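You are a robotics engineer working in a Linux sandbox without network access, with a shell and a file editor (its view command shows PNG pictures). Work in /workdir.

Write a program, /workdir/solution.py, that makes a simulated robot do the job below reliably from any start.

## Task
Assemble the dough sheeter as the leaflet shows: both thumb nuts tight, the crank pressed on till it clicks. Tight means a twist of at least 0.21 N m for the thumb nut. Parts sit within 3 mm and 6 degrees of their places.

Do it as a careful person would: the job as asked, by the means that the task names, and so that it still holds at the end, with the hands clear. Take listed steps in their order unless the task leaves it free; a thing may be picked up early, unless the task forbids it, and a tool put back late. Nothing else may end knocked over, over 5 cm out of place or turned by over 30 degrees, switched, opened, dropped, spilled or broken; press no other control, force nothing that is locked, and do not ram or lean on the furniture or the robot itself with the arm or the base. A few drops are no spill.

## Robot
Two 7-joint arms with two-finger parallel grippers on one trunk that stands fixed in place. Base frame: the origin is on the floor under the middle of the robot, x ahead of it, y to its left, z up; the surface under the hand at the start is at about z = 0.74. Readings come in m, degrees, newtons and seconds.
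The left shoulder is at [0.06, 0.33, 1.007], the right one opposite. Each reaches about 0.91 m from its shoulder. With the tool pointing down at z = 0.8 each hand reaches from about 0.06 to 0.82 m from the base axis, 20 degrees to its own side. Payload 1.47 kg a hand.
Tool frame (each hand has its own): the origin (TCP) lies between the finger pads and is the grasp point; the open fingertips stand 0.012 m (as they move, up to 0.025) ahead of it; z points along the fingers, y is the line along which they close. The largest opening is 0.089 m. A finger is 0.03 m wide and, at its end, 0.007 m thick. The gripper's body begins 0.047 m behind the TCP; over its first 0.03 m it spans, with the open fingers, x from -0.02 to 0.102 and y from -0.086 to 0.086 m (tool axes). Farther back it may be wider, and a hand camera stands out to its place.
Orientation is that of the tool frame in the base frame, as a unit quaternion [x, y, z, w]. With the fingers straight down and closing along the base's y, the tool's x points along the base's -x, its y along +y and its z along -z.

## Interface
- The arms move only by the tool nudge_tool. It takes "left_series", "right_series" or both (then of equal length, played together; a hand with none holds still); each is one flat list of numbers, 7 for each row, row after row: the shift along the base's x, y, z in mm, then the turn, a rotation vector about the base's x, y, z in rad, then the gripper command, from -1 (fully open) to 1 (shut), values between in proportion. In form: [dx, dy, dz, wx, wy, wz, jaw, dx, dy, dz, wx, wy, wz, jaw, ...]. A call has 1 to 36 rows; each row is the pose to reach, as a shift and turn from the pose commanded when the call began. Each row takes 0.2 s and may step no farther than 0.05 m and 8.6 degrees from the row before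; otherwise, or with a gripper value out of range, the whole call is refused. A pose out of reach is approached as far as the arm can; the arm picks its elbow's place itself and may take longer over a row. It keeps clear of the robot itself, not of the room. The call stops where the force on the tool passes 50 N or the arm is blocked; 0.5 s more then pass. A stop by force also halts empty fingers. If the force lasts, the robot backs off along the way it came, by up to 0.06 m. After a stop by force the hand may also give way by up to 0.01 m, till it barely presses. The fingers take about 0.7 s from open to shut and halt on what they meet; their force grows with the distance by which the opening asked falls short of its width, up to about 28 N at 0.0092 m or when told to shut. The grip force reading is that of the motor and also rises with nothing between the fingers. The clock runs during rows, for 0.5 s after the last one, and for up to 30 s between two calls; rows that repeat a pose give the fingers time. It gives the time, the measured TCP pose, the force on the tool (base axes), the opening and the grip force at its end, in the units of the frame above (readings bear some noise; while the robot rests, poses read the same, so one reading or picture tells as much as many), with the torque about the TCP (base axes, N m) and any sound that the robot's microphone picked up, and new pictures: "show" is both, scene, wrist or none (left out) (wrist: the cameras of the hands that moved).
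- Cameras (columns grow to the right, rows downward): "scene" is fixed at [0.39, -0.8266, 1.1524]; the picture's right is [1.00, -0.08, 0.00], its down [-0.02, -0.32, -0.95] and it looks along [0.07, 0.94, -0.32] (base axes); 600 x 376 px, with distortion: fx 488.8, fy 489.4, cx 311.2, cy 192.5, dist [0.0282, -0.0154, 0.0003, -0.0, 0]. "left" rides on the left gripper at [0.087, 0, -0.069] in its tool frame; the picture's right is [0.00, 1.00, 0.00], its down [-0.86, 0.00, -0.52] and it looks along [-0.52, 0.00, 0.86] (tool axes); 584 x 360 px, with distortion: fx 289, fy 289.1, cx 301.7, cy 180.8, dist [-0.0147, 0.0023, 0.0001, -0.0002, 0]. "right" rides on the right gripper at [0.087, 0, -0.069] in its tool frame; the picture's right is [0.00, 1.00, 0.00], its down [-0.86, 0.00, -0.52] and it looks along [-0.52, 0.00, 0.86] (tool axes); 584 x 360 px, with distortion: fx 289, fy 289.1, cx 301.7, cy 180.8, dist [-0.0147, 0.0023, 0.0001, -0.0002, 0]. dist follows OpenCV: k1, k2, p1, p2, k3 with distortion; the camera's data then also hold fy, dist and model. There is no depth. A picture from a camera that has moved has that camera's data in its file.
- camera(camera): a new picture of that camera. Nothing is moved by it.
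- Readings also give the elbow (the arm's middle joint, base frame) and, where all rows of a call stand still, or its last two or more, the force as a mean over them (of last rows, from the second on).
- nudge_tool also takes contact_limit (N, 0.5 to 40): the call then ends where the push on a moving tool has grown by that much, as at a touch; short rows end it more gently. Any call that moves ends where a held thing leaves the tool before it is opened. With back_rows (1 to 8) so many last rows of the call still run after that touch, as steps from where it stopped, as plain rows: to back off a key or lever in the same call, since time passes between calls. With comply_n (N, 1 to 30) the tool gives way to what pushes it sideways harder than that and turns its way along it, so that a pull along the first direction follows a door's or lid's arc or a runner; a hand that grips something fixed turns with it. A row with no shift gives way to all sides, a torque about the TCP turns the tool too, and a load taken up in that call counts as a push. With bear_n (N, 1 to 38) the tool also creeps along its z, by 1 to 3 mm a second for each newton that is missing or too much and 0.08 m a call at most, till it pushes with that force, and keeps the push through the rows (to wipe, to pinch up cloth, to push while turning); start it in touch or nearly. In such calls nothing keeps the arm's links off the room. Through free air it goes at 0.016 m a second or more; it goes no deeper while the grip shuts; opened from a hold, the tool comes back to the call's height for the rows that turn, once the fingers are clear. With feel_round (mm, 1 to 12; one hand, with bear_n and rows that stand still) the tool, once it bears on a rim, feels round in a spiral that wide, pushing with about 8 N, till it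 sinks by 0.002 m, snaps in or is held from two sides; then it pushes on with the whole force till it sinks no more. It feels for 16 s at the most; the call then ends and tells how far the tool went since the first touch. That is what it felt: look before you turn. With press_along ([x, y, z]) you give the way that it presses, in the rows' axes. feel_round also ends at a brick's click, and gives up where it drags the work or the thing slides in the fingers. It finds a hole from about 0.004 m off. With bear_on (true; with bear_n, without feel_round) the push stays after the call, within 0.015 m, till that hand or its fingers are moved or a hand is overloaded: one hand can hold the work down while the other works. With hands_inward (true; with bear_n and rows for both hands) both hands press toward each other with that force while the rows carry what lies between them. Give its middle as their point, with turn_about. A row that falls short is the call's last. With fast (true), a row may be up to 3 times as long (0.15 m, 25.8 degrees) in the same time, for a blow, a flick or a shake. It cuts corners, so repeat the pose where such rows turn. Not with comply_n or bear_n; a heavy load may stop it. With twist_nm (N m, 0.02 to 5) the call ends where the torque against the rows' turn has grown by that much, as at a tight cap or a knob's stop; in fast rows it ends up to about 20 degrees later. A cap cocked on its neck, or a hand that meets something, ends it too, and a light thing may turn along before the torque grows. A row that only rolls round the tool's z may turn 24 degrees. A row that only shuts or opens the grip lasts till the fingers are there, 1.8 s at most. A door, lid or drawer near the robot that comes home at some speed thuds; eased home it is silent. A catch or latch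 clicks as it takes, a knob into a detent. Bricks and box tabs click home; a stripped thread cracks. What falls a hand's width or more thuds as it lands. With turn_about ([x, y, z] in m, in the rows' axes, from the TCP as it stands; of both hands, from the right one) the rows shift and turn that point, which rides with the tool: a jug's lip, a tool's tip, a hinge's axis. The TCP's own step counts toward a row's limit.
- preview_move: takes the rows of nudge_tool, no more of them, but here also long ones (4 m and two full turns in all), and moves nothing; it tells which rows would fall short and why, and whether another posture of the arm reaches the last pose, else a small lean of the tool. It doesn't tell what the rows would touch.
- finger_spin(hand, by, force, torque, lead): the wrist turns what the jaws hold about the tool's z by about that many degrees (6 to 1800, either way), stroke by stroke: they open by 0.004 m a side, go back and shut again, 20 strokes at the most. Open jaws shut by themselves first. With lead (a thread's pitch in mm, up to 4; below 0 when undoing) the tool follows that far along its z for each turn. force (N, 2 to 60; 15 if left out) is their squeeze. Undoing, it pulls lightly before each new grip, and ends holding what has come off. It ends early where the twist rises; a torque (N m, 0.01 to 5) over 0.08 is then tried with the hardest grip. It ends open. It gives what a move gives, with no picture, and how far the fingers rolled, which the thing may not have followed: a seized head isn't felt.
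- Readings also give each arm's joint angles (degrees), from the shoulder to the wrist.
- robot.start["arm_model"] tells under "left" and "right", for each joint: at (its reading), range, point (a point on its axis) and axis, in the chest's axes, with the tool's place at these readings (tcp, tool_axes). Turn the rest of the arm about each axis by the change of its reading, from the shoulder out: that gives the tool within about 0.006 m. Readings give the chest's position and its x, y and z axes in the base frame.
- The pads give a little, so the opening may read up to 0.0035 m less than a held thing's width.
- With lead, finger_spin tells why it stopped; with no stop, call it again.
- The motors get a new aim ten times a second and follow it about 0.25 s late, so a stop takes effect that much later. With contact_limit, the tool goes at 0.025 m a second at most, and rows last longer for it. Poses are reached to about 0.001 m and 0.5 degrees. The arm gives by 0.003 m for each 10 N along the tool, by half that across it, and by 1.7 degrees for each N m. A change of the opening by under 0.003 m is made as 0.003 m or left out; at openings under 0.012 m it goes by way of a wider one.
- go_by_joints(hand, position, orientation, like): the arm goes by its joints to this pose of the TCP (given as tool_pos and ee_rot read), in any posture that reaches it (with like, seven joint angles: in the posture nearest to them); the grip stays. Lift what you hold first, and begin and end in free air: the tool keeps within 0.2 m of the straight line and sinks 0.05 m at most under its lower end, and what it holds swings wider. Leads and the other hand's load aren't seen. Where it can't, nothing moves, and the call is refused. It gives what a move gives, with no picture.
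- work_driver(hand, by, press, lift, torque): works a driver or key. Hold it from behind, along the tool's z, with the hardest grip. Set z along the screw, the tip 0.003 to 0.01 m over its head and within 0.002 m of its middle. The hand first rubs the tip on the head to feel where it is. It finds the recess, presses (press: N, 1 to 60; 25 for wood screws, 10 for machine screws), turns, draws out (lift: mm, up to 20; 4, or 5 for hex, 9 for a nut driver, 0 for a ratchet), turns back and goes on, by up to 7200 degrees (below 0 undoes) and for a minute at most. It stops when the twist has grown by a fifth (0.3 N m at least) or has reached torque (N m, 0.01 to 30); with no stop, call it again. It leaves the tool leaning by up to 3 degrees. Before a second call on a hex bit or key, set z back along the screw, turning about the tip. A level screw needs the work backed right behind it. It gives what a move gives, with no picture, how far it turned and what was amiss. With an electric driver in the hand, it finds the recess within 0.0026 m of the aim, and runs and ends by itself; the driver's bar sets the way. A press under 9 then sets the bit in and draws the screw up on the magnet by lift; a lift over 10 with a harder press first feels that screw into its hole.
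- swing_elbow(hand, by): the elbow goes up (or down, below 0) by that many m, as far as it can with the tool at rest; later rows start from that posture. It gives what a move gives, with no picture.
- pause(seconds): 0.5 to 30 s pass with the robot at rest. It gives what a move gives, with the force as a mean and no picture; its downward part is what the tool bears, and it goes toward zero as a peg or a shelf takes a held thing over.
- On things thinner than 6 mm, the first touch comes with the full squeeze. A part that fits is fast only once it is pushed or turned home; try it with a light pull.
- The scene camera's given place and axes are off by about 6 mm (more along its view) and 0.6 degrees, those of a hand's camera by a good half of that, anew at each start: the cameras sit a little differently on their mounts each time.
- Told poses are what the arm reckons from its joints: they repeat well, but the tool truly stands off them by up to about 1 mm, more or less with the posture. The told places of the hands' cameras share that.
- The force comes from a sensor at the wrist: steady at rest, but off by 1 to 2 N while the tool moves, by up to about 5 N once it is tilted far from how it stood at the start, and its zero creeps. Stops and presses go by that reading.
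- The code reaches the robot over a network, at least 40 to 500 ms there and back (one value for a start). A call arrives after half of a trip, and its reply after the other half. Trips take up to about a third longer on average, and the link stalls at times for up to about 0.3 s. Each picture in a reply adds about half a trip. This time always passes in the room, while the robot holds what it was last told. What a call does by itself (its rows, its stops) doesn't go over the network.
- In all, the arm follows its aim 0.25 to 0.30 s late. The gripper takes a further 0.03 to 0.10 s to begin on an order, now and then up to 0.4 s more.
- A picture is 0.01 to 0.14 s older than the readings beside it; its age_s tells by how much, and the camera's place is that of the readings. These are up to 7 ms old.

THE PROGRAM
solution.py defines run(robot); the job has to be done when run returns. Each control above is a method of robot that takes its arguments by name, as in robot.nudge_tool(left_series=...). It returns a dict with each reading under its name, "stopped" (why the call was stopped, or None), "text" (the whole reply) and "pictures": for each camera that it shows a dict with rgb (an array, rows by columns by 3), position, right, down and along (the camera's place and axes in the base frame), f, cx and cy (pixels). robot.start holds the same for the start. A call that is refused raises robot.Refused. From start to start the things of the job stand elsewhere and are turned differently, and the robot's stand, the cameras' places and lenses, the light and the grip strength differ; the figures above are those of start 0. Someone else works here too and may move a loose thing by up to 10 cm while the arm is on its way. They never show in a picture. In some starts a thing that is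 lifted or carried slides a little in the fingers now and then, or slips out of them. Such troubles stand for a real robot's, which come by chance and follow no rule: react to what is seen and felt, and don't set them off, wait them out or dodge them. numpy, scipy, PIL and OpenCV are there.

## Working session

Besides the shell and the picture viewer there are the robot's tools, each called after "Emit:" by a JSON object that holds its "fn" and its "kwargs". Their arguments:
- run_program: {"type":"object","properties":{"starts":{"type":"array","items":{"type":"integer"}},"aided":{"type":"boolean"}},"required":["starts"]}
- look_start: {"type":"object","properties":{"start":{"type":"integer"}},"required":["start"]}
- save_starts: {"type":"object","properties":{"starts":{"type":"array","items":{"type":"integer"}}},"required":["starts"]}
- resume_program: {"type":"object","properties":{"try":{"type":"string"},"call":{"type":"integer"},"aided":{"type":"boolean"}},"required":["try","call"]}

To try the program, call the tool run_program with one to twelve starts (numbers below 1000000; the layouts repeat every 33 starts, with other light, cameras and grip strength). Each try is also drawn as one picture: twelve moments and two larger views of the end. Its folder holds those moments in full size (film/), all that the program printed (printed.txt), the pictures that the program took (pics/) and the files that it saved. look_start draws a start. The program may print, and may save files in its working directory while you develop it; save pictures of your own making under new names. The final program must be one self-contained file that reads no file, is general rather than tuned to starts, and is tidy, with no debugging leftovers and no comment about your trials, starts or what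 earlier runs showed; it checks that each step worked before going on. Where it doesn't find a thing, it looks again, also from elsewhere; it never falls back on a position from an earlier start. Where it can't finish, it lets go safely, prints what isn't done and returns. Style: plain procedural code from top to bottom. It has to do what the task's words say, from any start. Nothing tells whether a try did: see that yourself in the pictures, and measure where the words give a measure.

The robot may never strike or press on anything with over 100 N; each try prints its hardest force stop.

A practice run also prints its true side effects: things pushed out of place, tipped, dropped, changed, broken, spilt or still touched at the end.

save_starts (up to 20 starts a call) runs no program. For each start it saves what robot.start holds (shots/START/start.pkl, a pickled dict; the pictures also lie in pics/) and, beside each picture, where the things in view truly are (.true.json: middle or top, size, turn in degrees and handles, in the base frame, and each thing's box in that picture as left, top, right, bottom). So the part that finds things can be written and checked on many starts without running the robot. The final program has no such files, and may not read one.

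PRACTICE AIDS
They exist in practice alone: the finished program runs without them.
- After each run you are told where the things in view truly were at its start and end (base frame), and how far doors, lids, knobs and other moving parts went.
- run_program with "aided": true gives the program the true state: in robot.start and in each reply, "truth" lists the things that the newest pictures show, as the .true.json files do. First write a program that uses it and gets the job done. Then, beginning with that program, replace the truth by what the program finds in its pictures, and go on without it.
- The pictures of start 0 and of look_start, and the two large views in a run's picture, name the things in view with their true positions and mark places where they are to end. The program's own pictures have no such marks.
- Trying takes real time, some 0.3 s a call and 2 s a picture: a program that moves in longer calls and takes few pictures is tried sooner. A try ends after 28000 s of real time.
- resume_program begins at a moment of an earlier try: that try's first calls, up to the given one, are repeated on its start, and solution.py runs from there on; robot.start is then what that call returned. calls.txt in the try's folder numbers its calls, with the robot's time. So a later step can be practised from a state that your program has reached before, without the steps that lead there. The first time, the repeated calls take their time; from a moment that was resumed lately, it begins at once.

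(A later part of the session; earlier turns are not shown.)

```bash
cd /workdir/dev; cat plan.py room.py
```

```text
from see import *

# ----------------------------------------------------------------------------------------------------------------
# Choosing a hand and a grip, and where to set a part down when it cannot go to its seat in one move
# ----------------------------------------------------------------------------------------------------------------


def pinch(axis, width, xs, ys, zs, sideways=9):
    """Two opposite faces that the fingers can close on, given by the patch midway between them."""
    return {"axis": axis, "width": width, "sideways": sideways,
            "patch": np.unique(box(*(np.linspace(*ends, 11) for ends in (xs, ys, zs))), axis=0)}


def bearing_pinches(height):
    xs, ys, zs, flat = (-17, 17), (-11.5, 11.5), (-height / 2, height / 2), (0, 0)
    return [pinch(Y, 23, xs, flat, zs), pinch(X, 34, flat, ys, zs, 5), pinch(Z, height, xs, ys, flat)]


# A part is mounted by its first pinch; the others serve to turn it over.
PINCHES = {
    "bottom bearing": bearing_pinches(18), "middle bearing": bearing_pinches(40), "top bearing": bearing_pinches(25),
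    "white roller": [pinch(X, 36, (0, 0), (-55, 55), (-5, 5), 24)],
    "steel roller": [pinch(X, 36, (0, 0), (-55, 55), (-5, 5), 24)],
    "feed plate": [pinch(Y, 4, (-34, 34), (57.75, 57.75), (4.3, 21.3), 14)],
    "top bridge": [pinch(X, 46, (0, 0), (-65, 65), (0, BRIDGE_THICK), 16)],
    "thumb nut": [pinch(Y, 27.2, (-1, 1), (0, 0), (-3.2, 8), 13)],
    "flour duster": [pinch(Y, 37, (-4, 4), (0, 0), (-12, 23.7))],
    "crank handle": [pinch(Y, 10.2, (-6.3, 6.3), (-17.4, -17.4), (-43, -12), 1),
                     pinch(Z, 22, (-4, 4), (-66, -26), (-55, -55), 6)],
}
ROUND = {"white roller": Y, "steel roller": Y, "thumb nut": Z, "flour duster": Z}
# The turns that leave a part as it is.
SYMMETRIES = {name: [np.eye(3), rot(Z, 180)] for name in PINCHES} | {
    name: [rot(axis, angle) for angle in range(0, 360, 15)] for name, axis in ROUND.items()} | {
    "middle bearing": [np.eye(3), rot(X, 180), rot(Y, 180), rot(Z, 180)], "crank handle": [np.eye(3)]}
# How far before its seat a part is last looked at, and from how near on the seat guides it home.
LEADS = {"bottom bearing": (93, 45), "middle bearing": (75, 40), "top bearing": (35, 12), "white roller": (80, 4),
         "steel roller": (40, 4), "feed plate": (26, 6), "top bridge": (32, 5), "thumb nut": (20, 4.5),
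         "flour duster": (22, 6), "crank handle": (26, 6)}
# From how high a part may slide down into its seat, where the hand has no room to take it all the way.
SLIDES = {"bottom bearing": 45, "middle bearing": 40, "top bearing": 10, "thumb nut": 3, "feed plate": 3}
# How much wider than a part the fingers open, and how far they step away from the bridge as they leave the crank.
GAP, SIDESTEP = 9.0, 3.0


@functools.cache
def grips(name):
    """All ways to hold a part: the tool's poses in the part's axes, the widths, costs, and which will do to mount."""
    shape, found = SHAPES[name], []
    for number, faces in enumerate(PINCHES[name]):
        axis, patch, width = faces["axis"], faces["patch"], faces["width"]
        ways = [rot(axis, angle) @ (X if axis[2] else -Z) for angle in range(0, 360, 15)]
        tools = np.array([pose(patch.mean(axis=0), np.c_[np.cross(y, z), y, z]) @ pose((x, 0, depth - fingertip(width)))
                          for z in ways for y in (axis, -axis) for depth in np.arange(-12, 19, 2.0)
                          for x in np.linspace(-1, 1, 7 if name == "thumb nut" else 5) * faces["sideways"]])
        on_pad = np.einsum("nij,npi->npj", tools[:, :3, :3], patch - tools[:, None, :3, 3]) - Z * fingertip(width)
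        covered = np.clip(np.min([PAD_HALF - abs(on_pad[..., 0]), -on_pad[..., 2], on_pad[..., 2] + PAD_LENGTH],
                                 axis=0) / 3, 0, 1)
        share = covered.sum(axis=1) / covered.sum(axis=1).max()
        lever = np.linalg.norm(covered @ patch / (covered.sum(axis=1)[:, None] + 1e-6) - patch.mean(axis=0), axis=1)
        cost = 3 * (1 - share) ** 2 + lever / 40 + abs(on_pad[..., 0].mean(axis=1)) / 40 + 0.3 * (number > 0)
        good = np.flatnonzero(share > 0.25)
        hand = np.vstack([finger_points(round(width + 2)), finger_points(round(width + GAP)), BODY_POINTS]) + 2 * Z
        for k in good:
            points = apply(tools[k], hand)
            boxed = (points > shape["corners"].min(axis=0)) & (points < shape["corners"].max(axis=0))
            points = points[boxed.all(axis=1)]
            if not len(points) or depth_outside(shape, points).min() > 0:
                found.append((tools[k], width, cost[k], number == 0))
    return dict(zip(("pose", "width", "cost", "mounts"), (np.array(column) for column in zip(*found))))


def some(table, index):
    return {key: column[index] for key, column in table.items()}


def equivalents(name, T):
    """The poses in which a part fills the same space as at T."""
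    axis = T[:3, :3] @ ROUND.get(name, 0 * Z)
    if np.linalg.norm(axis[:2]) > 0.1:
        T = pose(T[:3, 3], swing(T[:3, :3] @ PINCHES[name][0]["axis"], np.cross(Z, axis)) @ T[:3, :3])
        T = T if T[:3, :3] @ ROUND[name] @ axis > 0 else T @ pose(turn=rot(PINCHES[name][0]["axis"], 180))
    return np.array([T @ pose(turn=turn) for turn in SYMMETRIES[name]])


def way_in(name):
    """The direction from a part's seat back along the way it comes."""
    return world["frame"][:3, :3] @ (-Y if name == "crank handle" else Z)


def seat_poses(name, seat):
    if name == "crank handle":
        return np.array([world["frame"] @ seat @ pose(turn=rot(Y, angle)) for angle in range(-120, 121, 15)])
    return equivalents(name, world["frame"] @ seat)


def options(held, poses, maps, most_tilt, most_lift=0, hands=HANDS, approach=None):
    """For each hand, each of a part's poses and each grip: what it costs to have the hand there, and its pose."""
    tools = (poses[:, None] @ held["pose"]).reshape(-1, 4, 4)
    widths, tilts = np.tile(held["width"], len(poses)), np.degrees(np.arccos(np.clip(-tools[:, 2, 2], -1, 1)))
    cost = np.full(len(tools), np.inf)
    for width in np.unique(widths):
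        k = np.flatnonzero((widths == width) & (tilts < most_tilt) & (abs(tools[:, 2, 1]) < 0.55))
        lifts = lifts_needed(maps, tools[k], (width, width + GAP), most_lift)
        costs = lifts / (3 + most_lift / 1.5) + (1.3, 0.3, 0)
        cost[k] = costs.min(axis=1) + 1.8 * tilts[k] / most_tilt + 2 * abs(tools[k, 2, 1])
        tools[k, 2, 3] += np.nan_to_num(lifts[np.arange(len(k)), costs.argmin(axis=1)], posinf=0)
    k, costs = np.flatnonzero(np.isfinite(cost)), np.full((len(HANDS), len(tools)), np.inf)
    for hand in hands if len(k) else ():
        ease = reach(hand, tools[k])[1]
        costs[HANDS.index(hand), k] = np.where(ease > 6, cost[k] + np.maximum(0, 35 - ease) / 15, np.inf)
        if approach is not None:
            costs[HANDS.index(hand), k] += np.clip(12 - postures(hand, pose(approach) @ tools[k])[1], 0, 15) / 6
    return costs.reshape(len(HANDS), len(poses), -1), tools.reshape(len(poses), -1, 4, 4)


def pick_options(name, T, maps, failed=()):
    """For each hand and grip: the least cost of picking a part up that way, and the part's pose that goes with it."""
    poses = equivalents(name, T)
    costs, tools = options(grips(name), poses, maps, 63)
    for tool in failed:
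        costs += 2 * ((abs(tools[..., :3, :3] - tool[:3, :3]).max(axis=(2, 3)) < 0.4)
                      & (np.linalg.norm(tools[..., :3, 3] - tool[:3, 3], axis=2) < 15))
    return costs.min(axis=1) + grips(name)["cost"], poses[costs.argmin(axis=1)]


def mount_options(name, seat, held, maps, hands=HANDS, leeway=0):
    if name == "crank handle":
        hands, seat = set(hands) & {"right"}, shifted(seat, -SIDESTEP * Y)
    return options(held, seat_poses(name, seat), maps, 34 + 2 * leeway, SLIDES.get(name, 0) + leeway, hands,
                   way_in(name) * (LEADS[name][0] + 25))


def resting(name, down):
    """A part's pose with that side down, above the origin and standing on its level."""
    turn = swing(down, -Z)
    return pose(-turn @ middle_of(name) * (1, 1, 0) - Z * (SHAPES[name]["corners"] @ turn[2]).min(), turn)


def rest_options(name, picks):
    """The ways in which a part, picked up at these costs, can be set down in the open: the most upright first."""
    held, found = grips(name), []
    for down in RESTS[name] + [X, -X] * (name == "feed plate"):
        T = resting(name, down)
        tools = T @ held["pose"]
        tilts = np.degrees(np.arccos(np.clip(-tools[:, 2, 2], -1, 1)))
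        lowest = np.array([(hand_cloud((round(width), round(width + GAP)))[0] @ tool[2, :3]).min() + tool[2, 3]
                           for tool, width in zip(tools, held["width"])])
        costs = picks + np.where((tilts < 63) & (lowest > -3.5) & (abs(tools[:, 2, 1]) < 0.1),
                                 tilts / 60 + np.maximum(0, 1.2 - lowest) / 3, np.inf)
        upright = max((T[:3, :3] @ turn)[2, 2] for turn in SYMMETRIES[name]) if name != "crank handle" else 1
        for hand, cost in zip(HANDS, costs):
            best = np.argsort(cost)[:8]
            if np.isfinite(cost[best[0]]):
                found.append((round(1 - upright), cost[best[0]], hand, T, best[np.isfinite(cost[best])]))
    return sorted(found, key=lambda option: option[:2])


def in_the_way(places, margin):
    """Whether places (frame's axes) lie under the feed plates or in the swing of the crank."""
    x, y = abs(places[..., 0]) - margin, places[..., 1]
    return ((x < 108) & (abs(y) < 100 + margin)) | ((x < 70) & (y < 0) & (y > -185 - margin))


def open_room(maps):
    """A map of the distance to the nearest thing on the board; within things, less the distance to the open."""
    free = np.uint8(maps[0] < board_level() + 2)
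    return cv2.distanceTransform(free, cv2.DIST_L2, 5) - cv2.distanceTransform(1 - free, cv2.DIST_L2, 5)


def free_spots(name, maps):
    """Open places on the board, well apart from each other, with how near each is to things or the edge."""
    grid = np.array([(x, y, 0) for x in range(-140, 91, 10) for y in range(-380, 381, 10)], float)
    radius = np.linalg.norm(SHAPES[name]["corners"] - middle_of(name), axis=1).max()
    grid = grid[~in_the_way(grid, radius + 5)]
    spots = apply(world["frame"], grid)
    room = height_at(open_room(maps), spots) - radius
    crowded = np.maximum(0, 60 - room) / 40 + np.maximum(0, TABLE_FRONT + 150 - grid[:, 0]) / 60
    found = []
    for k in np.argsort(crowded + 0.15 * chance.random(len(room))):
        if room[k] > 8 and len(found) < 12 and all(np.linalg.norm(spots[k] - spot) > 70 for spot, _ in found):
            found.append((spots[k], crowded[k]))
    return found


def stagings(name, picks, maps):
    """A few good moves that set a part down in the open, as upright as can be."""
    spots, found = free_spots(name, maps), []
    for lean, _, hand, T, index in rest_options(name, picks) if spots else ():
        if len(found) >= 6 and lean > found[-1]["lean"]:
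            break
        poses = np.array([pose(spot, rot(Z, yaw)) @ T for spot, _ in spots for yaw in range(0, 360, 30)])
        side = HANDS.index(hand)
        costs = options(some(grips(name), index), poses, maps, 63, 5, [hand])[0][side] + picks[side, index]
        costs += (np.repeat([crowded for _, crowded in spots], 12) + 0.3 * chance.random(len(poses)))[:, None]
        for _ in range(4):
            p, g = np.unravel_index(costs.argmin(), costs.shape)
            if np.isfinite(costs[p, g]):
                found.append({"hand": hand, "grip": index[g], "spot": poses[p], "cost": costs[p, g], "lean": lean})
            costs[p // 12 * 12:p // 12 * 12 + 12] += 1
            costs[p % 12::12] += 1.5
            costs[p] = np.inf
    return sorted(found, key=lambda move: (move["lean"], move["cost"]))[:8]


def plan(thing, seat):
    """The next move for a loose thing on its way to a seat (or just into the open, with no seat); or None."""
    name, maps = thing["name"], relief(bodies(thing))
    held, mounts = grips(name), np.full((len(HANDS), len(grips(name)["cost"])), np.inf)
    if seat is not None:
        mounts[:, held["mounts"]] = mount_options(name, seat, some(held, held["mounts"]), maps)[0].min(axis=1)
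    picks, poses = pick_options(name, thing["pose"], maps, thing.get("failed", ()))
    picks[HANDS.index(world["turn"])] -= 0.4
    side, grip = np.unravel_index((picks + mounts).argmin(), picks.shape)
    best = {"hand": HANDS[side], "grip": grip, "spot": None, "cost": (picks + mounts).min()}
    for move in stagings(name, picks, maps) if best["cost"] > 8 else ():
        if move["cost"] + 3 < best["cost"]:
            after = pick_options(name, move["spot"], maps)[0]
            rest = (after + mounts).min()
            if not np.isfinite(rest):
                rest = min([20 + 10 * lean + cost for lean, cost, *_ in rest_options(name, after)], default=80)
            if move["cost"] + 2 + rest < best["cost"]:
                best = move | {"cost": move["cost"] + 2 + rest}
    if not np.isfinite(best["cost"]):
        return None
    return best | {"pose": poses[HANDS.index(best["hand"]), best["grip"]], "grip": some(held, best["grip"])}


def plan_drag(thing):
    """A hand, its pose with shut fingers on top of a thing, and a shift that takes the thing to more room; or None."""
    shape, known, shut = SHAPES[thing["name"]], bodies(thing), {"pose": np.eye(4)[None], "width": np.zeros(1)}
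    maps, tops = relief(known), relief([(shape, thing["pose"])])[0]
    inner = cv2.erode(tops, np.ones((5, 5)))
    cells = chance.choice(np.argwhere(inner > tops.min()), 16)
    turns = [rot(Z, yaw) @ rot(Y, tilt) @ DOWN for yaw in range(0, 360, 30) for tilt in (-40, -20, 0, 20, 40)]
    on_tip = [pose(turn=turn) @ pose((PAD_HALF * round(1.5 * turn[2, 0]), 0, -fingertip(0))) for turn in turns]
    tools = np.array([pose((*(cell + MAP_CORNER), tops[tuple(cell)])) @ tool for cell in cells for tool in on_tip])
    costs, tools = options(shut, tools, relief(bodies()), 63, 8)
    costs = costs[..., 0] + np.repeat((tops - inner)[tuple(cells.T)].clip(0, 6) / 3, len(turns))
    k = np.argsort(costs.min(axis=0))[:60]
    room = open_room(maps)
    points, best, least = apply(thing["pose"], shape["edges"][::5, 0]), None, np.inf
    for way in (length * rot(Z, angle) @ X for angle in range(0, 360, 20) for length in (25, 55)):
        swept = np.vstack([points + share * way for share in (0.15, 0.4, 0.7, 1)])
        blocked = np.any([depth_outside(body, apply(inverse(T), swept)) < -2 for body, T in known], axis=0).mean()
        on_board = ground(centre_of(thing) + 1.3 * way) > board_level() - 1
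        total = (costs[:, k] + 60 * blocked + 3 * (not on_board) + chance.random()
                 - height_at(room, points + way).clip(-50, 50).mean() / 6)
        for share in (0.5, 1):
            total += options(shut, pose(share * way) @ tools[k, 0], maps, 63, 2)[0][..., 0] / 4
        if total.min() < least:
            side, n = np.unravel_index(total.argmin(), total.shape)
            best, least = (HANDS[side], tools[k[n], 0], way), total.min()
    return best
from fit import *

# ----------------------------------------------------------------------------------------------------------------
# The room: what stands where, how high it is, and the way over it
# ----------------------------------------------------------------------------------------------------------------

TABLE, MAP_CORNER, MAP_SIZE = 740.0, np.array([-100, -850]), np.array([1400, 1700])
WALL_Y, ELBOW_BULK = 620.0, 145.0
things = []


def board_level():
    return world["frame"][2, 3] if "frame" in world else TABLE + BOARD_THICK


def wall():
    """The y of the wall at the table's left end."""
    return world["frame"][1, 3] + WALL_Y if "frame" in world else 550


def pose_of(thing):
    return world["frame"] @ thing["seat"] if thing["state"] == "mounted" else thing["pose"]


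def centre_of(thing):
    return apply(pose_of(thing), middle_of(thing["name"]))


def bodies(*left_out):
    """Shapes and poses of all that is known to stand in the room."""
    known = [(SHAPES["column"], pose((*arm["points"][0, :2], TABLE))) for arm in arms.values()]
    known += [(SHAPES[name], world[key]) for name, key in (("board", "frame"), ("frame", "frame"),
                                                          ("leaflet", "leaflet")) if key in world]
    return known + [(SHAPES[thing["name"]], pose_of(thing)) for thing in things
                    if thing["state"] != "held" and not any(thing is other for other in left_out)]


def relief(known):
    """Maps of the heights in the room, one cell for each mm, with all things made wider by so many mm."""
    heights = np.full(MAP_SIZE, board_level() - BOARD_THICK, np.float32)
    for shape, T in known:
        for piece, planes in zip(shape["pieces"], np.split(shape["planes"], shape["starts"][1:])):
            corners = apply(T, piece)[:, :2] - MAP_CORNER
            low, high = (np.clip(v, 0, MAP_SIZE).astype(int) for v in (corners.min(axis=0), corners.max(axis=0) + 2))
            x, y = (np.arange(low[k], high[k]) + MAP_CORNER[k] - T[k, 3] for k in (0, 1))
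            normals = planes[:, :3] @ T[:3, :3].T
            upward = np.where(abs(normals[:, 2]) < 1e-5, 1e-5, normals[:, 2])
            z = T[2, 3] - (planes[:, 3] + x[:, None, None] * normals[:, 0] + y[:, None] * normals[:, 1]) / upward
            top, bottom = z[..., upward > 0].min(axis=2), z[..., upward < 0].max(axis=2)
            cells = heights[low[0]:high[0], low[1]:high[1]]
            cells[:] = np.where(bottom <= top, np.maximum(cells, top), cells)
    maps = {0: heights}
    for width, before in ((1, 0), (3, 1), (6, 3)):
        maps[width] = cv2.dilate(maps[before], cv2.getStructuringElement(cv2.MORPH_ELLIPSE,
                                                                        (2 * (width - before) + 1,) * 2))
    maps[18] = cv2.dilate(maps[6], np.ones((23, 23)))
    return maps


def height_at(heights, points):
    i, j = (np.clip(points[..., k] - (MAP_CORNER[k] - 0.5), 0, MAP_SIZE[k] - 1).astype(np.int32) for k in (0, 1))
    return heights.ravel()[i * MAP_SIZE[1] + j]


def headroom(heights, poses, points):
    """For each pose: the least height of the points, which ride with it, over the map."""
    poses, least = np.asarray(poses, np.float32).reshape(-1, 4, 4), [np.zeros(0)]
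    for first in range(0, len(poses), 100):
        placed = apply_each(poses[first:first + 100], points.astype(np.float32))
        least.append((placed[..., 2] - height_at(heights, placed)).min(axis=1))
    return np.concatenate(least)


@functools.cache
def hand_cloud(openings):
    """Points on the hand as its fingers go between two openings: a few corners, the fingers, and the body."""
    corners = np.vstack([*finger_pieces(openings[0])[0::4], *finger_pieces(openings[1])[3::4], *BODY_PIECES[:3]])
    return corners, np.vstack([finger_points(opening) for opening in openings]), BODY_POINTS


def lifts_needed(maps, tools, openings, most):
    """How far the hand must be raised from each pose to clear the room by a small, a fair and a wide margin."""
    corners, fingers, body = hand_cloud(tuple(round(opening) for opening in openings))
    lifts, free = np.full((len(tools), 3), np.inf), np.flatnonzero(headroom(maps[1], tools, corners) > 1.2 - most)
    for k, (finger_gap, body_gap) in enumerate(((1, 3), (3, 6), (6, 18))):
        need = np.maximum(1.2 - headroom(maps[finger_gap], tools[free], fingers),
                          min(body_gap, 8) - headroom(maps[body_gap], tools[free], body))
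        free, need = free[need <= most], need[need <= most]
        lifts[free, k] = np.maximum(need, 0)
    return lifts


def reach(hand, tools):
    """Joint angles and ease for tool poses; no ease where the arm comes near the wall, the frame or the other arm."""
    tools = np.asarray(tools).reshape(-1, 4, 4)
    outline, (joints, ease) = apply_each(tools, HAND_OUTLINE), postures(hand, tools)
    _, _, axes, points = forward(arms[hand], joints)
    to_elbow = axes[:, 4] * ((points[:, 3] - points[:, 4]) * axes[:, 4]).sum(axis=1, keepdims=True)
    forearm = points[:, 4, None] + np.linspace(0, 1, 5)[:, None] * to_elbow[:, None]
    other, frame = arms[HANDS[hand == "left"]]["points"][0], world["frame"][:3, 3]
    clear = (outline[..., 1].max(axis=1) < wall() - 30) & ((outline[..., 1] * SIDES[hand]).min(axis=1) > -330)
    clear &= np.maximum(forearm[:, 0, 1] + 125, points[:, 3, 1] + ELBOW_BULK + 15) < wall()
    clear &= np.linalg.norm(np.maximum(abs(forearm - frame) - (60, 100, 150), 0), axis=2).min(axis=1) > 95
    for near, least in ((outline, 92), (forearm, 170)):
        ease = np.minimum(ease, 0.6 * (np.linalg.norm((near - other)[..., :2], axis=2).min(axis=1) - least))
    return joints, np.where(clear, ease, -90)


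def safe_heights():
    """The map for moves in free air, which leaves room for loose things wherever they may have been put."""
    return np.maximum(relief(bodies())[18], board_level() + 55)


def hand_points(hand):
    arm = arms[hand]
    points = [finger_points(round(arm["opening"])), finger_points(round(max(arm["asked"], arm["opening"]))),
              BODY_POINTS, WRIST_POINTS]
    if arm["held"]:
        points.append(apply(arm["in hand"], SHAPES[arm["held"]["name"]]["edges"][:, 0]))
    return np.vstack(points)


def eased(values, slope):
    """The least values that are no lower than these and change by no more than the slope from one to the next."""
    index = np.arange(len(values))
    return (values - slope * abs(index[:, None] - index)).max(axis=1)


def way_over(hand, to):
    """Poses that lead up, over all that is in the way, and down to a pose."""
    start = arms[hand]["aim"]
    across = np.array(route(hand, start, to))
    across[1:-1, 1, 3] -= eased(apply_each(across, HAND_OUTLINE)[..., 1].max(axis=1) - (wall() - 30), 12)[1:-1].clip(0)
    z = across[:, 2, 3] + np.maximum(0, 12 - headroom(safe_heights(), across, hand_points(hand)))
    z = np.max([z, np.r_[z[1:], z[-1]], np.r_[z[0], z[:-1]]], axis=0)
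    z = np.minimum(np.maximum.accumulate(z), np.maximum.accumulate(z[::-1])[::-1])
    across[:, 2, 3] = eased(z, 30)
    rise = line(start, across[0]) * bool(across[0, 2, 3] > start[2, 3] + 1)
    fall = line(across[-1], to) * bool(across[-1, 2, 3] > to[2, 3] + 1)
    return rise, list(across), fall


def falls_short(hand, path):
    path = [path[k] for k in np.unique(np.linspace(0, len(path) - 1, 30).astype(int))]
    swept = np.cumsum([apart(a, b)[1] for a, b in zip([arms[hand]["aim"]] + path, path)])
    rows = rows_for(hand, path[:np.count_nonzero(swept < 170)])
    return "fall short" in world["robot"].preview_move(**{hand + "_series": rows})["text"]


def by_joints(hand, to):
    """Takes the hand to a pose in the elbow-up posture; near the wall, the elbow leans away from it."""
    arm, like = arms[hand], postures(hand, to)[0][0]
    if wall() - arm["points"][0, 1] < 330:
        like[[0, 2]] += (-22, 22)
    try:
        note(world["robot"].go_by_joints(hand=hand, position=list(to[:3, 3] / 1000), like=list(like),
                                         orientation=list(Rotation.from_matrix(to[:3, :3]).as_quat())))
        arm["aim"] = arm["tool"]
    except world["robot"].Refused:
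        raise_elbow(hand)


def straighten(hand):
    """Brings the arm back to its elbow-up posture, with the hand upright and high above where it is."""
    arm = arms[hand]
    outward = arm["tool"][:2, 3] - arm["points"][0, :2]
    place = arm["points"][0, :2] + unit(outward) * np.clip(np.linalg.norm(outward), 300, 480)
    place[1] = min(place[1], wall() - 280)
    high = shifted(arm["aim"], Z * max(0, 1080 - arm["aim"][2, 3]))
    glide(hand, line(arm["aim"], high) + line(high, shifted(high, Y * min(0, wall() - 280 - high[1, 3]))))
    by_joints(hand, pose((*place, 1100), rot(Z, np.degrees(np.arctan2(outward[1], outward[0])) + 180) @ DOWN))


def raise_elbow(hand):
    """Swings the elbow back over the line from shoulder to wrist, where it has drifted to one side."""
    arm = arms[hand]
    outward = arm["tool"][:3, 3] - 245 * arm["tool"][:3, 2] - arm["points"][0]
    if abs(unit(np.cross(outward, Z)) @ (arm["elbow"] - arm["points"][0])) > 70:
        try:
            note(world["robot"].swing_elbow(hand=hand, by=0.15))
        except world["robot"].Refused:
            pass


def glide(hand, path):
    """Plays a path through free air in stretches so short that the elbow can't drift against the wall."""
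    arm, reply = arms[hand], {"stopped": None}
    while path and not reply["stopped"]:
        if wall() - arm["elbow"][1] < ELBOW_BULK + 25:
            here = arm["aim"]
            move(hand, shifted(here, 50 * Z))
            by_joints(hand, arm["aim"])
            move(hand, here)
        room = wall() - arm["elbow"][1] - ELBOW_BULK
        if room < -10:
            return {"stopped": "the elbow is at the wall"}
        count = max(2, int(room / 15))
        reply, path = play(hand, path[:count]), path[count:]
    return reply


def travel(hand, to, rest=1):
    """Takes the hand, and what it holds, through free air to a pose. Tells whether it got there."""
    arm = arms[hand]
    raise_elbow(hand)
    for attempt in range(2):
        rise, across, fall = way_over(hand, to)
        joints, ease = postures(hand, arm["aim"])
        contorted = ease[0] > 0 and abs(joints[0] - arm["joints"])[[1, 3, 5]].max() > 45
        if attempt == 0 and (contorted or falls_short(hand, rise + across + fall)):
            straighten(hand)
            continue
        reply = glide(hand, rise + across + [across[-1]] * (1 if fall else rest))
        if fall and not reply["stopped"] and apart(arm["aim"], arm["tool"])[0] < 8:
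            reply = play(hand, fall + [to] * rest, contact_limit=8)
        distance, angle = apart(to, arm["tool"])
        arm["aim"] = twisted(arm["aim"], twist_between(arm["aim"], arm["tool"]) * (1 if distance > 3 else 0.25))
        if reply["stopped"]:
            return False
        if distance < 3 and angle < 1.5:
            return True
        if distance < 8 and angle < 4:
            return not move(hand, to, rest=1)["stopped"]
    return False


def park(hand):
    to = pose((330, min(480 * SIDES[hand], wall() - 190), 1090), rot(Z, 180) @ DOWN)
    return apart(to, arms[hand]["tool"])[0] < 20 or travel(hand, to, rest=0)


def take_turn(hand):
    """Gets the other hand out of this one's way."""
    park(HANDS[hand == "left"])
    world["turn"] = hand


def core_of(thing):
    """Some points inside a thing, by which to tell whether it is in sight."""
    corners = SHAPES[thing["name"]]["corners"]
    return apply(pose_of(thing), 0.6 * corners[::1 + len(corners) // 24] + 0.4 * middle_of(thing["name"]))


def look_at(hand, target, distance, pitch, earlier=(), thing=None):
    """A picture of a point, from where the hand gets to easily and at an angle to the earlier views; or None."""
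    arm = arms[hand]
    choices = np.array([(turn, pitch + tip, distance + extra) for turn in range(0, 360, 15)
                        for tip in (-30, -15, 0, 15) for extra in (0, 40, 90)])
    tools = np.array([looking_at(target, *choice) for choice in choices])
    joints, ease = reach(hand, tools)
    eyes = (tools @ CAMERA)[:, :3, 3]
    cost = (abs(joints[:, 6] - arm["joints"][6]) / 150 + abs(choices[:, 1] - pitch) / 20
            + (choices[:, 2] - distance) / 40 + np.maximum(0, 30 - ease) / 15)
    for view in earlier:
        angle = np.degrees(np.arccos(np.clip(unit(eyes - target) @ unit(view["eye"][:3, 3] - target), -1, 1)))
        cost += np.maximum(0, 48 - angle) / 6
    usable = np.flatnonzero(ease > 10)
    points = np.vstack([finger_points(89), BODY_POINTS, WRIST_POINTS])
    usable = usable[headroom(safe_heights(), tools[usable], points) > 12]
    if thing:
        core, known = core_of(thing), bodies(thing)
        cost[usable] += [8 * hidden(eyes[k], core, known).mean() for k in usable]
    arm["asked"] = arm["asked"] if arm["held"] else OPEN
    for k in usable[np.argsort(cost[usable])][:3]:
        if travel(hand, tools[k], rest=2):
            return look(hand)
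    return None
```

```bash
cd /workdir/dev; cat job.py
```

```text
from find import *

# ----------------------------------------------------------------------------------------------------------------
# Picking up and putting in
# ----------------------------------------------------------------------------------------------------------------

# Sideways steps with which a part feels for its opening.
FEELERS = [radius * rot(Z, angle) @ X for radius, first, count in ((0.9, 0, 6), (1.9, 22, 8))
           for angle in np.arange(first, 360, 360 / count)]


def holds(hand):
    """Whether the hand still has its part; if not, the part is taken to lie below it till it has been seen."""
    arm = arms[hand]
    if arm["held"] and arm["opening"] < 0.4 * arm["width"]:
        T = arm["tool"] @ arm["in hand"]
        arm["held"].update(state="loose", pose=settled(arm["held"]["name"], T[None], np.array([True]))[0], share=0)
        arm["held"], arm["asked"] = None, 30
    return arm["held"] is not None


def back_off(hand, distance=28):
    move(hand, arms[hand]["aim"] @ pose(-distance * Z), step=10)


def let_go(hand, sidestep=0 * X):
    arm = arms[hand]
    arm["held"].update(state="loose", pose=arm["tool"] @ arm["in hand"], share=0)
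    arm["held"] = None
    set_jaws(hand, max(13, arm["width"] + GAP - 1))
    move(hand, shifted(arm["aim"], sidestep))
    back_off(hand)


def lift_off(hand):
    """Lifts a part just gripped, and tells whether it came free. Near the table's edge it is brought inward first."""
    arm = arms[hand]
    to_go = TABLE_FRONT + 130 - apply(inverse(world["frame"]), centre_of(arm["held"]))[0]
    if move(hand, shifted(arm["aim"], (30 if to_go < 15 else 14) * Z), step=10, contact_limit=20)["stopped"]:
        return False
    if to_go >= 15:
        path = np.array(line(arm["aim"], shifted(arm["aim"], to_go * world["frame"][:3, 0]), 5))
        lifts = np.maximum.accumulate(np.maximum(0, 6 - headroom(relief(bodies())[6], path, hand_points(hand))))
        count = np.logical_and.accumulate((lifts < 45) & (reach(hand, path)[1] > 5)).sum()
        if count:
            path[:count, 2, 3] += eased(lifts[:count], 10)
            rise = line(arm["aim"], shifted(arm["aim"], Z * (path[0] - arm["aim"])[2, 3]), 10)
            play(hand, rise + list(path[:count]), contact_limit=5)
    return True


def pick_up(hand, thing, T, grip):
    """Takes a part that lies at pose T by a grip, and tells whether it is in the hand."""
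    arm = arms[hand]
    take_turn(hand)
    arm["asked"], arm["width"] = grip["width"] + GAP + 3 * (grip["width"] < 8), grip["width"]
    thing.setdefault("failed", []).append(T @ grip["pose"])
    if not travel(hand, T @ grip["pose"] @ pose(-45 * Z), rest=2):
        thing["failed"] += thing["failed"][-1:] * 2
        return False
    seen, share = refind(thing["name"], T, [scene(look(hand), bodies(thing), 0.7)], (5, 5, 1, 1, 1, 8),
                         (1.2, 1.2, 0.5, 0.5, 0.5, 2))
    if share < 0.22 or apart(T, seen)[0] > 4:
        return False
    tool = seen @ grip["pose"]
    move(hand, tool @ pose(-32 * Z))
    move(hand, tool, step=5, rest=1, contact_limit=5)
    short = apply(inverse(tool), arm["tool"][:3, 3])
    if np.linalg.norm(short) < 3:
        set_jaws(hand, 0)
        if -min(4, 0.6 * arm["width"]) < arm["opening"] - arm["width"] < 2.5:
            arm["held"], arm["in hand"] = thing, pose(-short * (1, 0, 1)) @ inverse(grip["pose"])
            thing.update(state="held", pose=seen, failed=thing["failed"][:-1])
            if not lift_off(hand) and holds(hand):
                let_go(hand)
                thing["failed"].append(tool)
            return holds(hand)
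        set_jaws(hand, max(arm["opening"], arm["width"]) + GAP + 3)
    back_off(hand)
    return False


def grip_in_use(hand):
    return {"pose": inverse(arms[hand]["in hand"])[None], "width": np.array([arms[hand]["width"]])}


def lower_onto(hand, spot):
    """Lowers the held part to a pose on the board, and tells whether it stands there."""
    arm = arms[hand]
    tool = spot @ inverse(arm["in hand"])
    if not (travel(hand, shifted(tool, 30 * Z), rest=2) and holds(hand)):
        return False
    see_in_hand(look(hand))
    better = spot @ inverse(arm["in hand"])
    tool = better if better[2, 2] < -0.42 and reach(hand, better)[1][0] > 3 else tool
    move(hand, shifted(tool, 22 * Z))
    move(hand, shifted(tool, -4 * Z), step=4, contact_limit=3.5)
    return arm["tool"][2, 3] < tool[2, 3] + 9


def other_spot(hand, tried):
    """An open place where the held part can be set down as it is held, if possible the same way up as before."""
    name, maps = arms[hand]["held"]["name"], relief(bodies())
    poses = np.array([pose(spot, rot(Z, yaw)) @ resting(name, down) for down in RESTS[name]
                      for spot, _ in free_spots(name, maps) for yaw in range(0, 360, 30)] + [tried[0]])
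    costs = options(grip_in_use(hand), poses, maps, 65, 8, [hand])[0][HANDS.index(hand), :, 0]
    costs += 2 * np.linalg.norm(poses[:, 2, :3] - tried[0][2, :3], axis=1)
    for spot in tried:
        costs += 10 * (np.linalg.norm(poses[:, :2, 3] - spot[:2, 3], axis=1) < 100)
    return poses[costs.argmin()] if np.isfinite(costs.min()) else tried[0]


def set_down(hand, spot):
    """Puts the held part down at a pose on the board or, where that doesn't work, in another open place."""
    arm, tried = arms[hand], [spot]
    while not lower_onto(hand, tried[-1]) and holds(hand):
        if len(tried) > 3:
            move(hand, shifted(arm["aim"], Z * (TABLE - arm["aim"][2, 3])), step=5, contact_limit=3.5)
            break
        tried.append(other_spot(hand, tried))
    if holds(hand):
        arm["held"]["failed"] = []
        let_go(hand)


def choose_goal(hand, seat):
    """Of the poses that a seat allows the held part: the best (frame's axes), and how far above it the hand stops."""
    name, held = arms[hand]["held"]["name"], grip_in_use(hand)
    costs, tools = mount_options(name, seat, held, relief(bodies()), [hand], 3)
    k = costs[HANDS.index(hand), :, 0].argmin()
    if not np.isfinite(costs[HANDS.index(hand), k, 0]):
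        return None, 0
    goal = seat_poses(name, seat)[k]
    return inverse(world["frame"]) @ goal, (tools[k, 0, 2, 3] - (goal @ held["pose"][0])[2, 3]) * (name in SLIDES)


def line_up(hand, seat):
    """Brings the held part before its seat by sight. Returns the tool's pose for the seat and the lift, or None."""
    arm, name = arms[hand], arms[hand]["held"]["name"]
    way, lead, chosen_for, looks = way_in(name), LEADS[name][0], None, 0
    for _ in range(6):
        if chosen_for is None or np.any(np.array(apart(chosen_for, arm["in hand"])) > (3, 6)):
            (goal, lift), chosen_for, looks = choose_goal(hand, seat), arm["in hand"], 0
            if goal is None:
                return None
            tool = world["frame"] @ goal @ inverse(arm["in hand"])
            arrived = travel(hand, shifted(tool, way * (lead + 25)), rest=2)
        else:
            arrived = not move(hand, shifted(tool, way * lead), step=6, rest=2, contact_limit=4)["stopped"]
            if not arrived:
                move(hand, shifted(arm["aim"], way * 8), rest=2)
        if not holds(hand) or not see_in_hand(view := look(hand)):
            return None
        before, tool, looks = tool, frame_in(view) @ goal @ inverse(arm["in hand"]), looks + 1
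        if looks > 1 and arrived and np.all(np.array(apart(before, tool)) < (3, 3)):
            return tool, lift
    return None


def put_in(hand, seat):
    """Takes the held part into its seat, feeling for the opening if it is blocked. Tells whether it went in."""
    arm, name = arms[hand], arms[hand]["held"]["name"]
    way, (lead, guided) = way_in(name), LEADS[name]
    for feelers in ([], FEELERS[:6], FEELERS):
        lined_up = line_up(hand, seat)
        if not lined_up:
            return False
        tool, lift = lined_up
        start = lead - 2
        for step in [0 * X] + feelers:
            aside = shifted(tool, swing(Z, way) @ step)
            move(hand, shifted(aside, way * start), rest=1)
            move(hand, shifted(aside, way * (lift if lift > 3 else -2)), step=3, contact_limit=4)
            left = way @ (arm["tool"][:3, 3] - tool[:3, 3])
            if holds(hand) and left > max(guided, lift + 3) and lift <= 3 and not step.any():
                bear(hand, -way, 2, bear_n=6, feel_round=4)
                left = way @ (arm["tool"][:3, 3] - tool[:3, 3])
            if not holds(hand):
                return False
            if left < max(guided, lift + 3):
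                return True
            start = left + 3
            move(hand, shifted(arm["aim"], way * 3))
        move(hand, shifted(arm["aim"], way * (lead - start)), step=10)
    return False


# ----------------------------------------------------------------------------------------------------------------
# The nuts and the crank
# ----------------------------------------------------------------------------------------------------------------

NUT_TWIST = 0.3


def upright_over(tip, opening, turns, hands):
    """The best hand and pose for fingers that point down, with their tips at a point (frame's axes)."""
    tools = np.array([world["frame"] @ pose(tip + Z * fingertip(opening), rot(Z, turn) @ DOWN) for turn in turns])
    best = []
    for hand in hands:
        joints, ease = reach(hand, tools)
        merit = np.minimum(ease, 40) - abs(joints[:, 6]) / 8 + 8 * (hand == world["turn"])
        best.append((merit.max(), hand, tools[merit.argmax()]))
    return max(best, key=lambda option: option[0])[1:]


def tighten(nut, seat):
    """Spins a nut that stands on its stud down till it is tight, and sees that it is down."""
    seen, home = inverse(world["frame"]) @ nut["pose"], pose((*seat[:2, 3], NUT_DOWN))
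    for _ in range(4):
        height, tight = np.clip(seen[2, 3], NUT_DOWN, NUT_ON_STUD), False
        hand, tool = upright_over(np.r_[home[:2, 3], height - 4], 27, range(0, 360, 15), HANDS)
        arm, in_frame = arms[hand], inverse(world["frame"]) @ tool
        take_turn(hand)
        arm["asked"] = 38
        if not travel(hand, shifted(tool, 35 * Z), rest=2):
            continue
        tool = frame_in(look(hand)) @ in_frame
        move(hand, shifted(tool, 25 * Z))
        move(hand, tool, step=5, rest=1, contact_limit=5)
        lowest = tool[2, 3] - (height - NUT_DOWN) - 2
        for _ in range(6 if apart(tool, arm["tool"])[0] < 3 else 0):
            reply = note(world["robot"].finger_spin(hand=hand, by=1800, force=15, torque=NUT_TWIST, lead=1.0))
            arm["aim"], tight = arm["tool"], "rose to the torque" in reply["text"]
            if reply["stopped"] or tight or arm["tool"][2, 3] < lowest:
                break
        set_jaws(hand, 40)
        back_off(hand)
        seen = see_in_seat(hand, nut, home)
        if not sits("thumb nut", seen, home):
            return False
        if tight and seen[2, 3] < NUT_DOWN + 2.2:
            return True
    return False


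def brace():
    """Holds the left hand's shut fingers against the bridge's far end, so that the board can't slide away."""
    arm, way = arms["left"], -world["frame"][:3, 1]
    arm["asked"] = 0
    _, tool = upright_over(np.array((0, 100 + PAD_HALF + 6, 116)), 0, (90, 270), ["left"])
    if travel("left", tool) and move("left", shifted(tool, 14 * way), step=2, contact_limit=5)["stopped"]:
        bear("left", way, 8, bear_n=10, bear_on=True)


def press_crank():
    """With the right hand at the crank and the left bracing the frame, presses harder and harder till it clicks."""
    arm, way = arms["right"], world["frame"][:3, 1]
    for force in (22, 28, 34, 40):
        if world["clicked"]:
            break
        start = arm["aim"]
        move("right", shifted(start, way * 1.6 * force), step=1.5, contact_limit=force)
        move("right", shifted(start, way * (way @ (arm["tool"] - start)[:3, 3] - 1)))
    return world["clicked"]


def end_brace():
    move("left", shifted(arms["left"]["aim"], world["frame"][:3, 1] * 22), step=5)
    park("left")


def push_crank_home():
    """Presses on the hub of a crank that hangs loose on its pin, with the right hand's shut fingers."""
    park("right")
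    brace()
    arms["right"]["asked"] = 0
    _, tool = upright_over(np.array((0, -141 - PAD_HALF, 92)), 0, (90, 270), ["right"])
    if travel("right", tool):
        if move("right", shifted(tool, world["frame"][:3, 1] * 22), step=2, contact_limit=4)["stopped"]:
            press_crank()
        move("right", tool)
    end_brace()


# ----------------------------------------------------------------------------------------------------------------
# The job
# ----------------------------------------------------------------------------------------------------------------

STEPS = [("bottom bearing", (0, -POST_Y, 49)), ("bottom bearing", (0, POST_Y, 49)), ("white roller", (0, 0, 58)),
         ("middle bearing", (0, -POST_Y, 78)), ("middle bearing", (0, POST_Y, 78)), ("steel roller", (0, 0, 98)),
         ("top bearing", (0, -POST_Y, 110.7)), ("top bearing", (0, POST_Y, 110.7)),
         ("feed plate", (SOCKET_X, 0, SOCKET_TOP)), ("feed plate", (-SOCKET_X, 0, SOCKET_TOP)),
         ("top bridge", (0, 0, 123.3)),
         ("thumb nut", (STUD_X, POST_Y, NUT_ON_STUD)), ("thumb nut", (-STUD_X, -POST_Y, NUT_ON_STUD)),
         ("crank handle", (0, -104.5, 98)), ("flour duster", (0, 0, 160))]


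def drag_clear(thing):
    """Sets shut fingertips on a thing that can't be gripped where it lies, and drags it toward open room."""
    chosen = plan_drag(thing)
    if not chosen:
        return
    hand, tool, way = chosen
    arm = arms[hand]
    take_turn(hand)
    arm["asked"] = 0
    if travel(hand, shifted(tool, 25 * Z)):
        move(hand, shifted(tool, -10 * Z), step=3, contact_limit=3)
        start = shifted(arm["aim"], -3 * Z)
        play(hand, [start] + line(start, shifted(start, way), 4), contact_limit=14)
        thing.update(pose=shifted(thing["pose"], (arm["tool"] - start)[:3, 3] * (1, 1, 0)), share=0)
        move(hand, shifted(arm["aim"], 25 * Z))


def move_aside(thing):
    """Takes a loose thing to an open place on the board."""
    for _ in range(4):
        if not inspect(thing):
            return
        chosen = plan(thing, None)
        if not chosen:
            drag_clear(thing)
        elif pick_up(chosen["hand"], thing, chosen["pose"], chosen["grip"]):
            set_down(chosen["hand"], chosen["spot"])
            return


def make_room(thing):
    """Helps a thing for which there is no grip: by moving a neighbour, if that would do, or else the thing itself."""
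    thing.setdefault("failed", []).extend([thing["pose"]] * 2)
    gaps = [(np.linalg.norm(centre_of(other) - centre_of(thing)), other) for other in loose() if other is not thing]
    gap, nearest = min(gaps, key=lambda pair: pair[0], default=(np.inf, None))
    if gap < 160 and np.isfinite(pick_options(thing["name"], thing["pose"], relief(bodies(*loose())))[0].min()):
        move_aside(nearest)
    else:
        drag_clear(thing)


def clear_the_way():
    for thing in loose():
        corners = apply(inverse(world["frame"]) @ thing["pose"], SHAPES[thing["name"]]["corners"])
        if in_the_way(corners, 0).any():
            move_aside(thing)


def release(hand):
    """Lets the held part go in its seat. The crank is pressed home first, and drawn off again if it doesn't click."""
    arm, name = arms[hand], arms[hand]["held"]["name"]
    if name != "crank handle":
        let_go(hand)
        return
    brace()
    stays = press_crank() or move(hand, shifted(arm["aim"], way_in(name) * 30), step=2, contact_limit=10)["stopped"]
    if holds(hand) and stays:
        let_go(hand, way_in(name) * SIDESTEP)
    end_brace()


def make_fast(thing, seat):
    """Sees that a part sits in its seat, and makes it fast there if it has to be."""
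    name, hand = thing["name"], world["turn"]
    seen = see_in_seat(hand, thing, seat)
    if name == "crank handle" and not world["clicked"]:
        if seen is not None and np.hypot(*(seen - seat)[[0, 2], 3]) < 4:
            push_crank_home()
        seen = see_in_seat(hand, thing, seat) if world["clicked"] else None
    if not sits(name, seen, seat) or (name == "thumb nut" and not tighten(thing, seat)):
        return False
    thing.update(state="mounted", seat=pose((*seat[:2, 3], NUT_DOWN)) if name == "thumb nut" else seat)
    return True


def at_seat(thing, seat):
    """Whether a loose thing was last known to be about where its seat is."""
    off = centre_of(thing) - apply(world["frame"] @ seat, middle_of(thing["name"]))
    near = np.linalg.norm(off[:2]) < (60 if thing["name"] == "crank handle" else 25)
    return near and (thing["share"] == 0 or off[2] > -8)


def install(name, seat):
    """Gets one part of a kind into a seat, by as many moves as that takes."""
    for _ in range(14):
        if name in missing() and not hunt(name):
            return False
        place = apply(world["frame"] @ seat, middle_of(name))
        thing = min(loose(name), key=lambda thing: (thing["share"] > 0, len(thing.get("failed", ())) // 2,
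                                                    np.linalg.norm(centre_of(thing) - place)))
        if at_seat(thing, seat) and make_fast(thing, seat):
            return True
        if not inspect(thing) or (name == "crank handle" and world["clicked"] and at_seat(thing, seat)):
            continue
        chosen, world["clicked"] = plan(thing, seat), False
        if not chosen:
            make_room(thing)
        elif pick_up(hand := chosen["hand"], thing, chosen["pose"], chosen["grip"]):
            if chosen["spot"] is None and put_in(hand, seat):
                release(hand)
            if holds(hand):
                set_down(hand, thing["pose"] if chosen["spot"] is None else chosen["spot"])
    return False


def run(robot):
    set_up_arms(robot)
    done = 0
    try:
        if survey():
            for name, place in STEPS:
                if name in ("feed plate", "crank handle"):
                    clear_the_way()
                if not install(name, pose(place)):
                    break
                done += 1
    except robot.Refused as refusal:
        print("A move was refused:", refusal)
    if done < len(STEPS):
        print("Not done:", ", ".join(name for name, _ in STEPS[done:]))
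    for hand in HANDS:
        try:
            if holds(hand):
                set_down(hand, arms[hand]["held"]["pose"])
            park(hand)
        except robot.Refused as refusal:
            print("The", hand, "hand could not draw back:", refusal)
```

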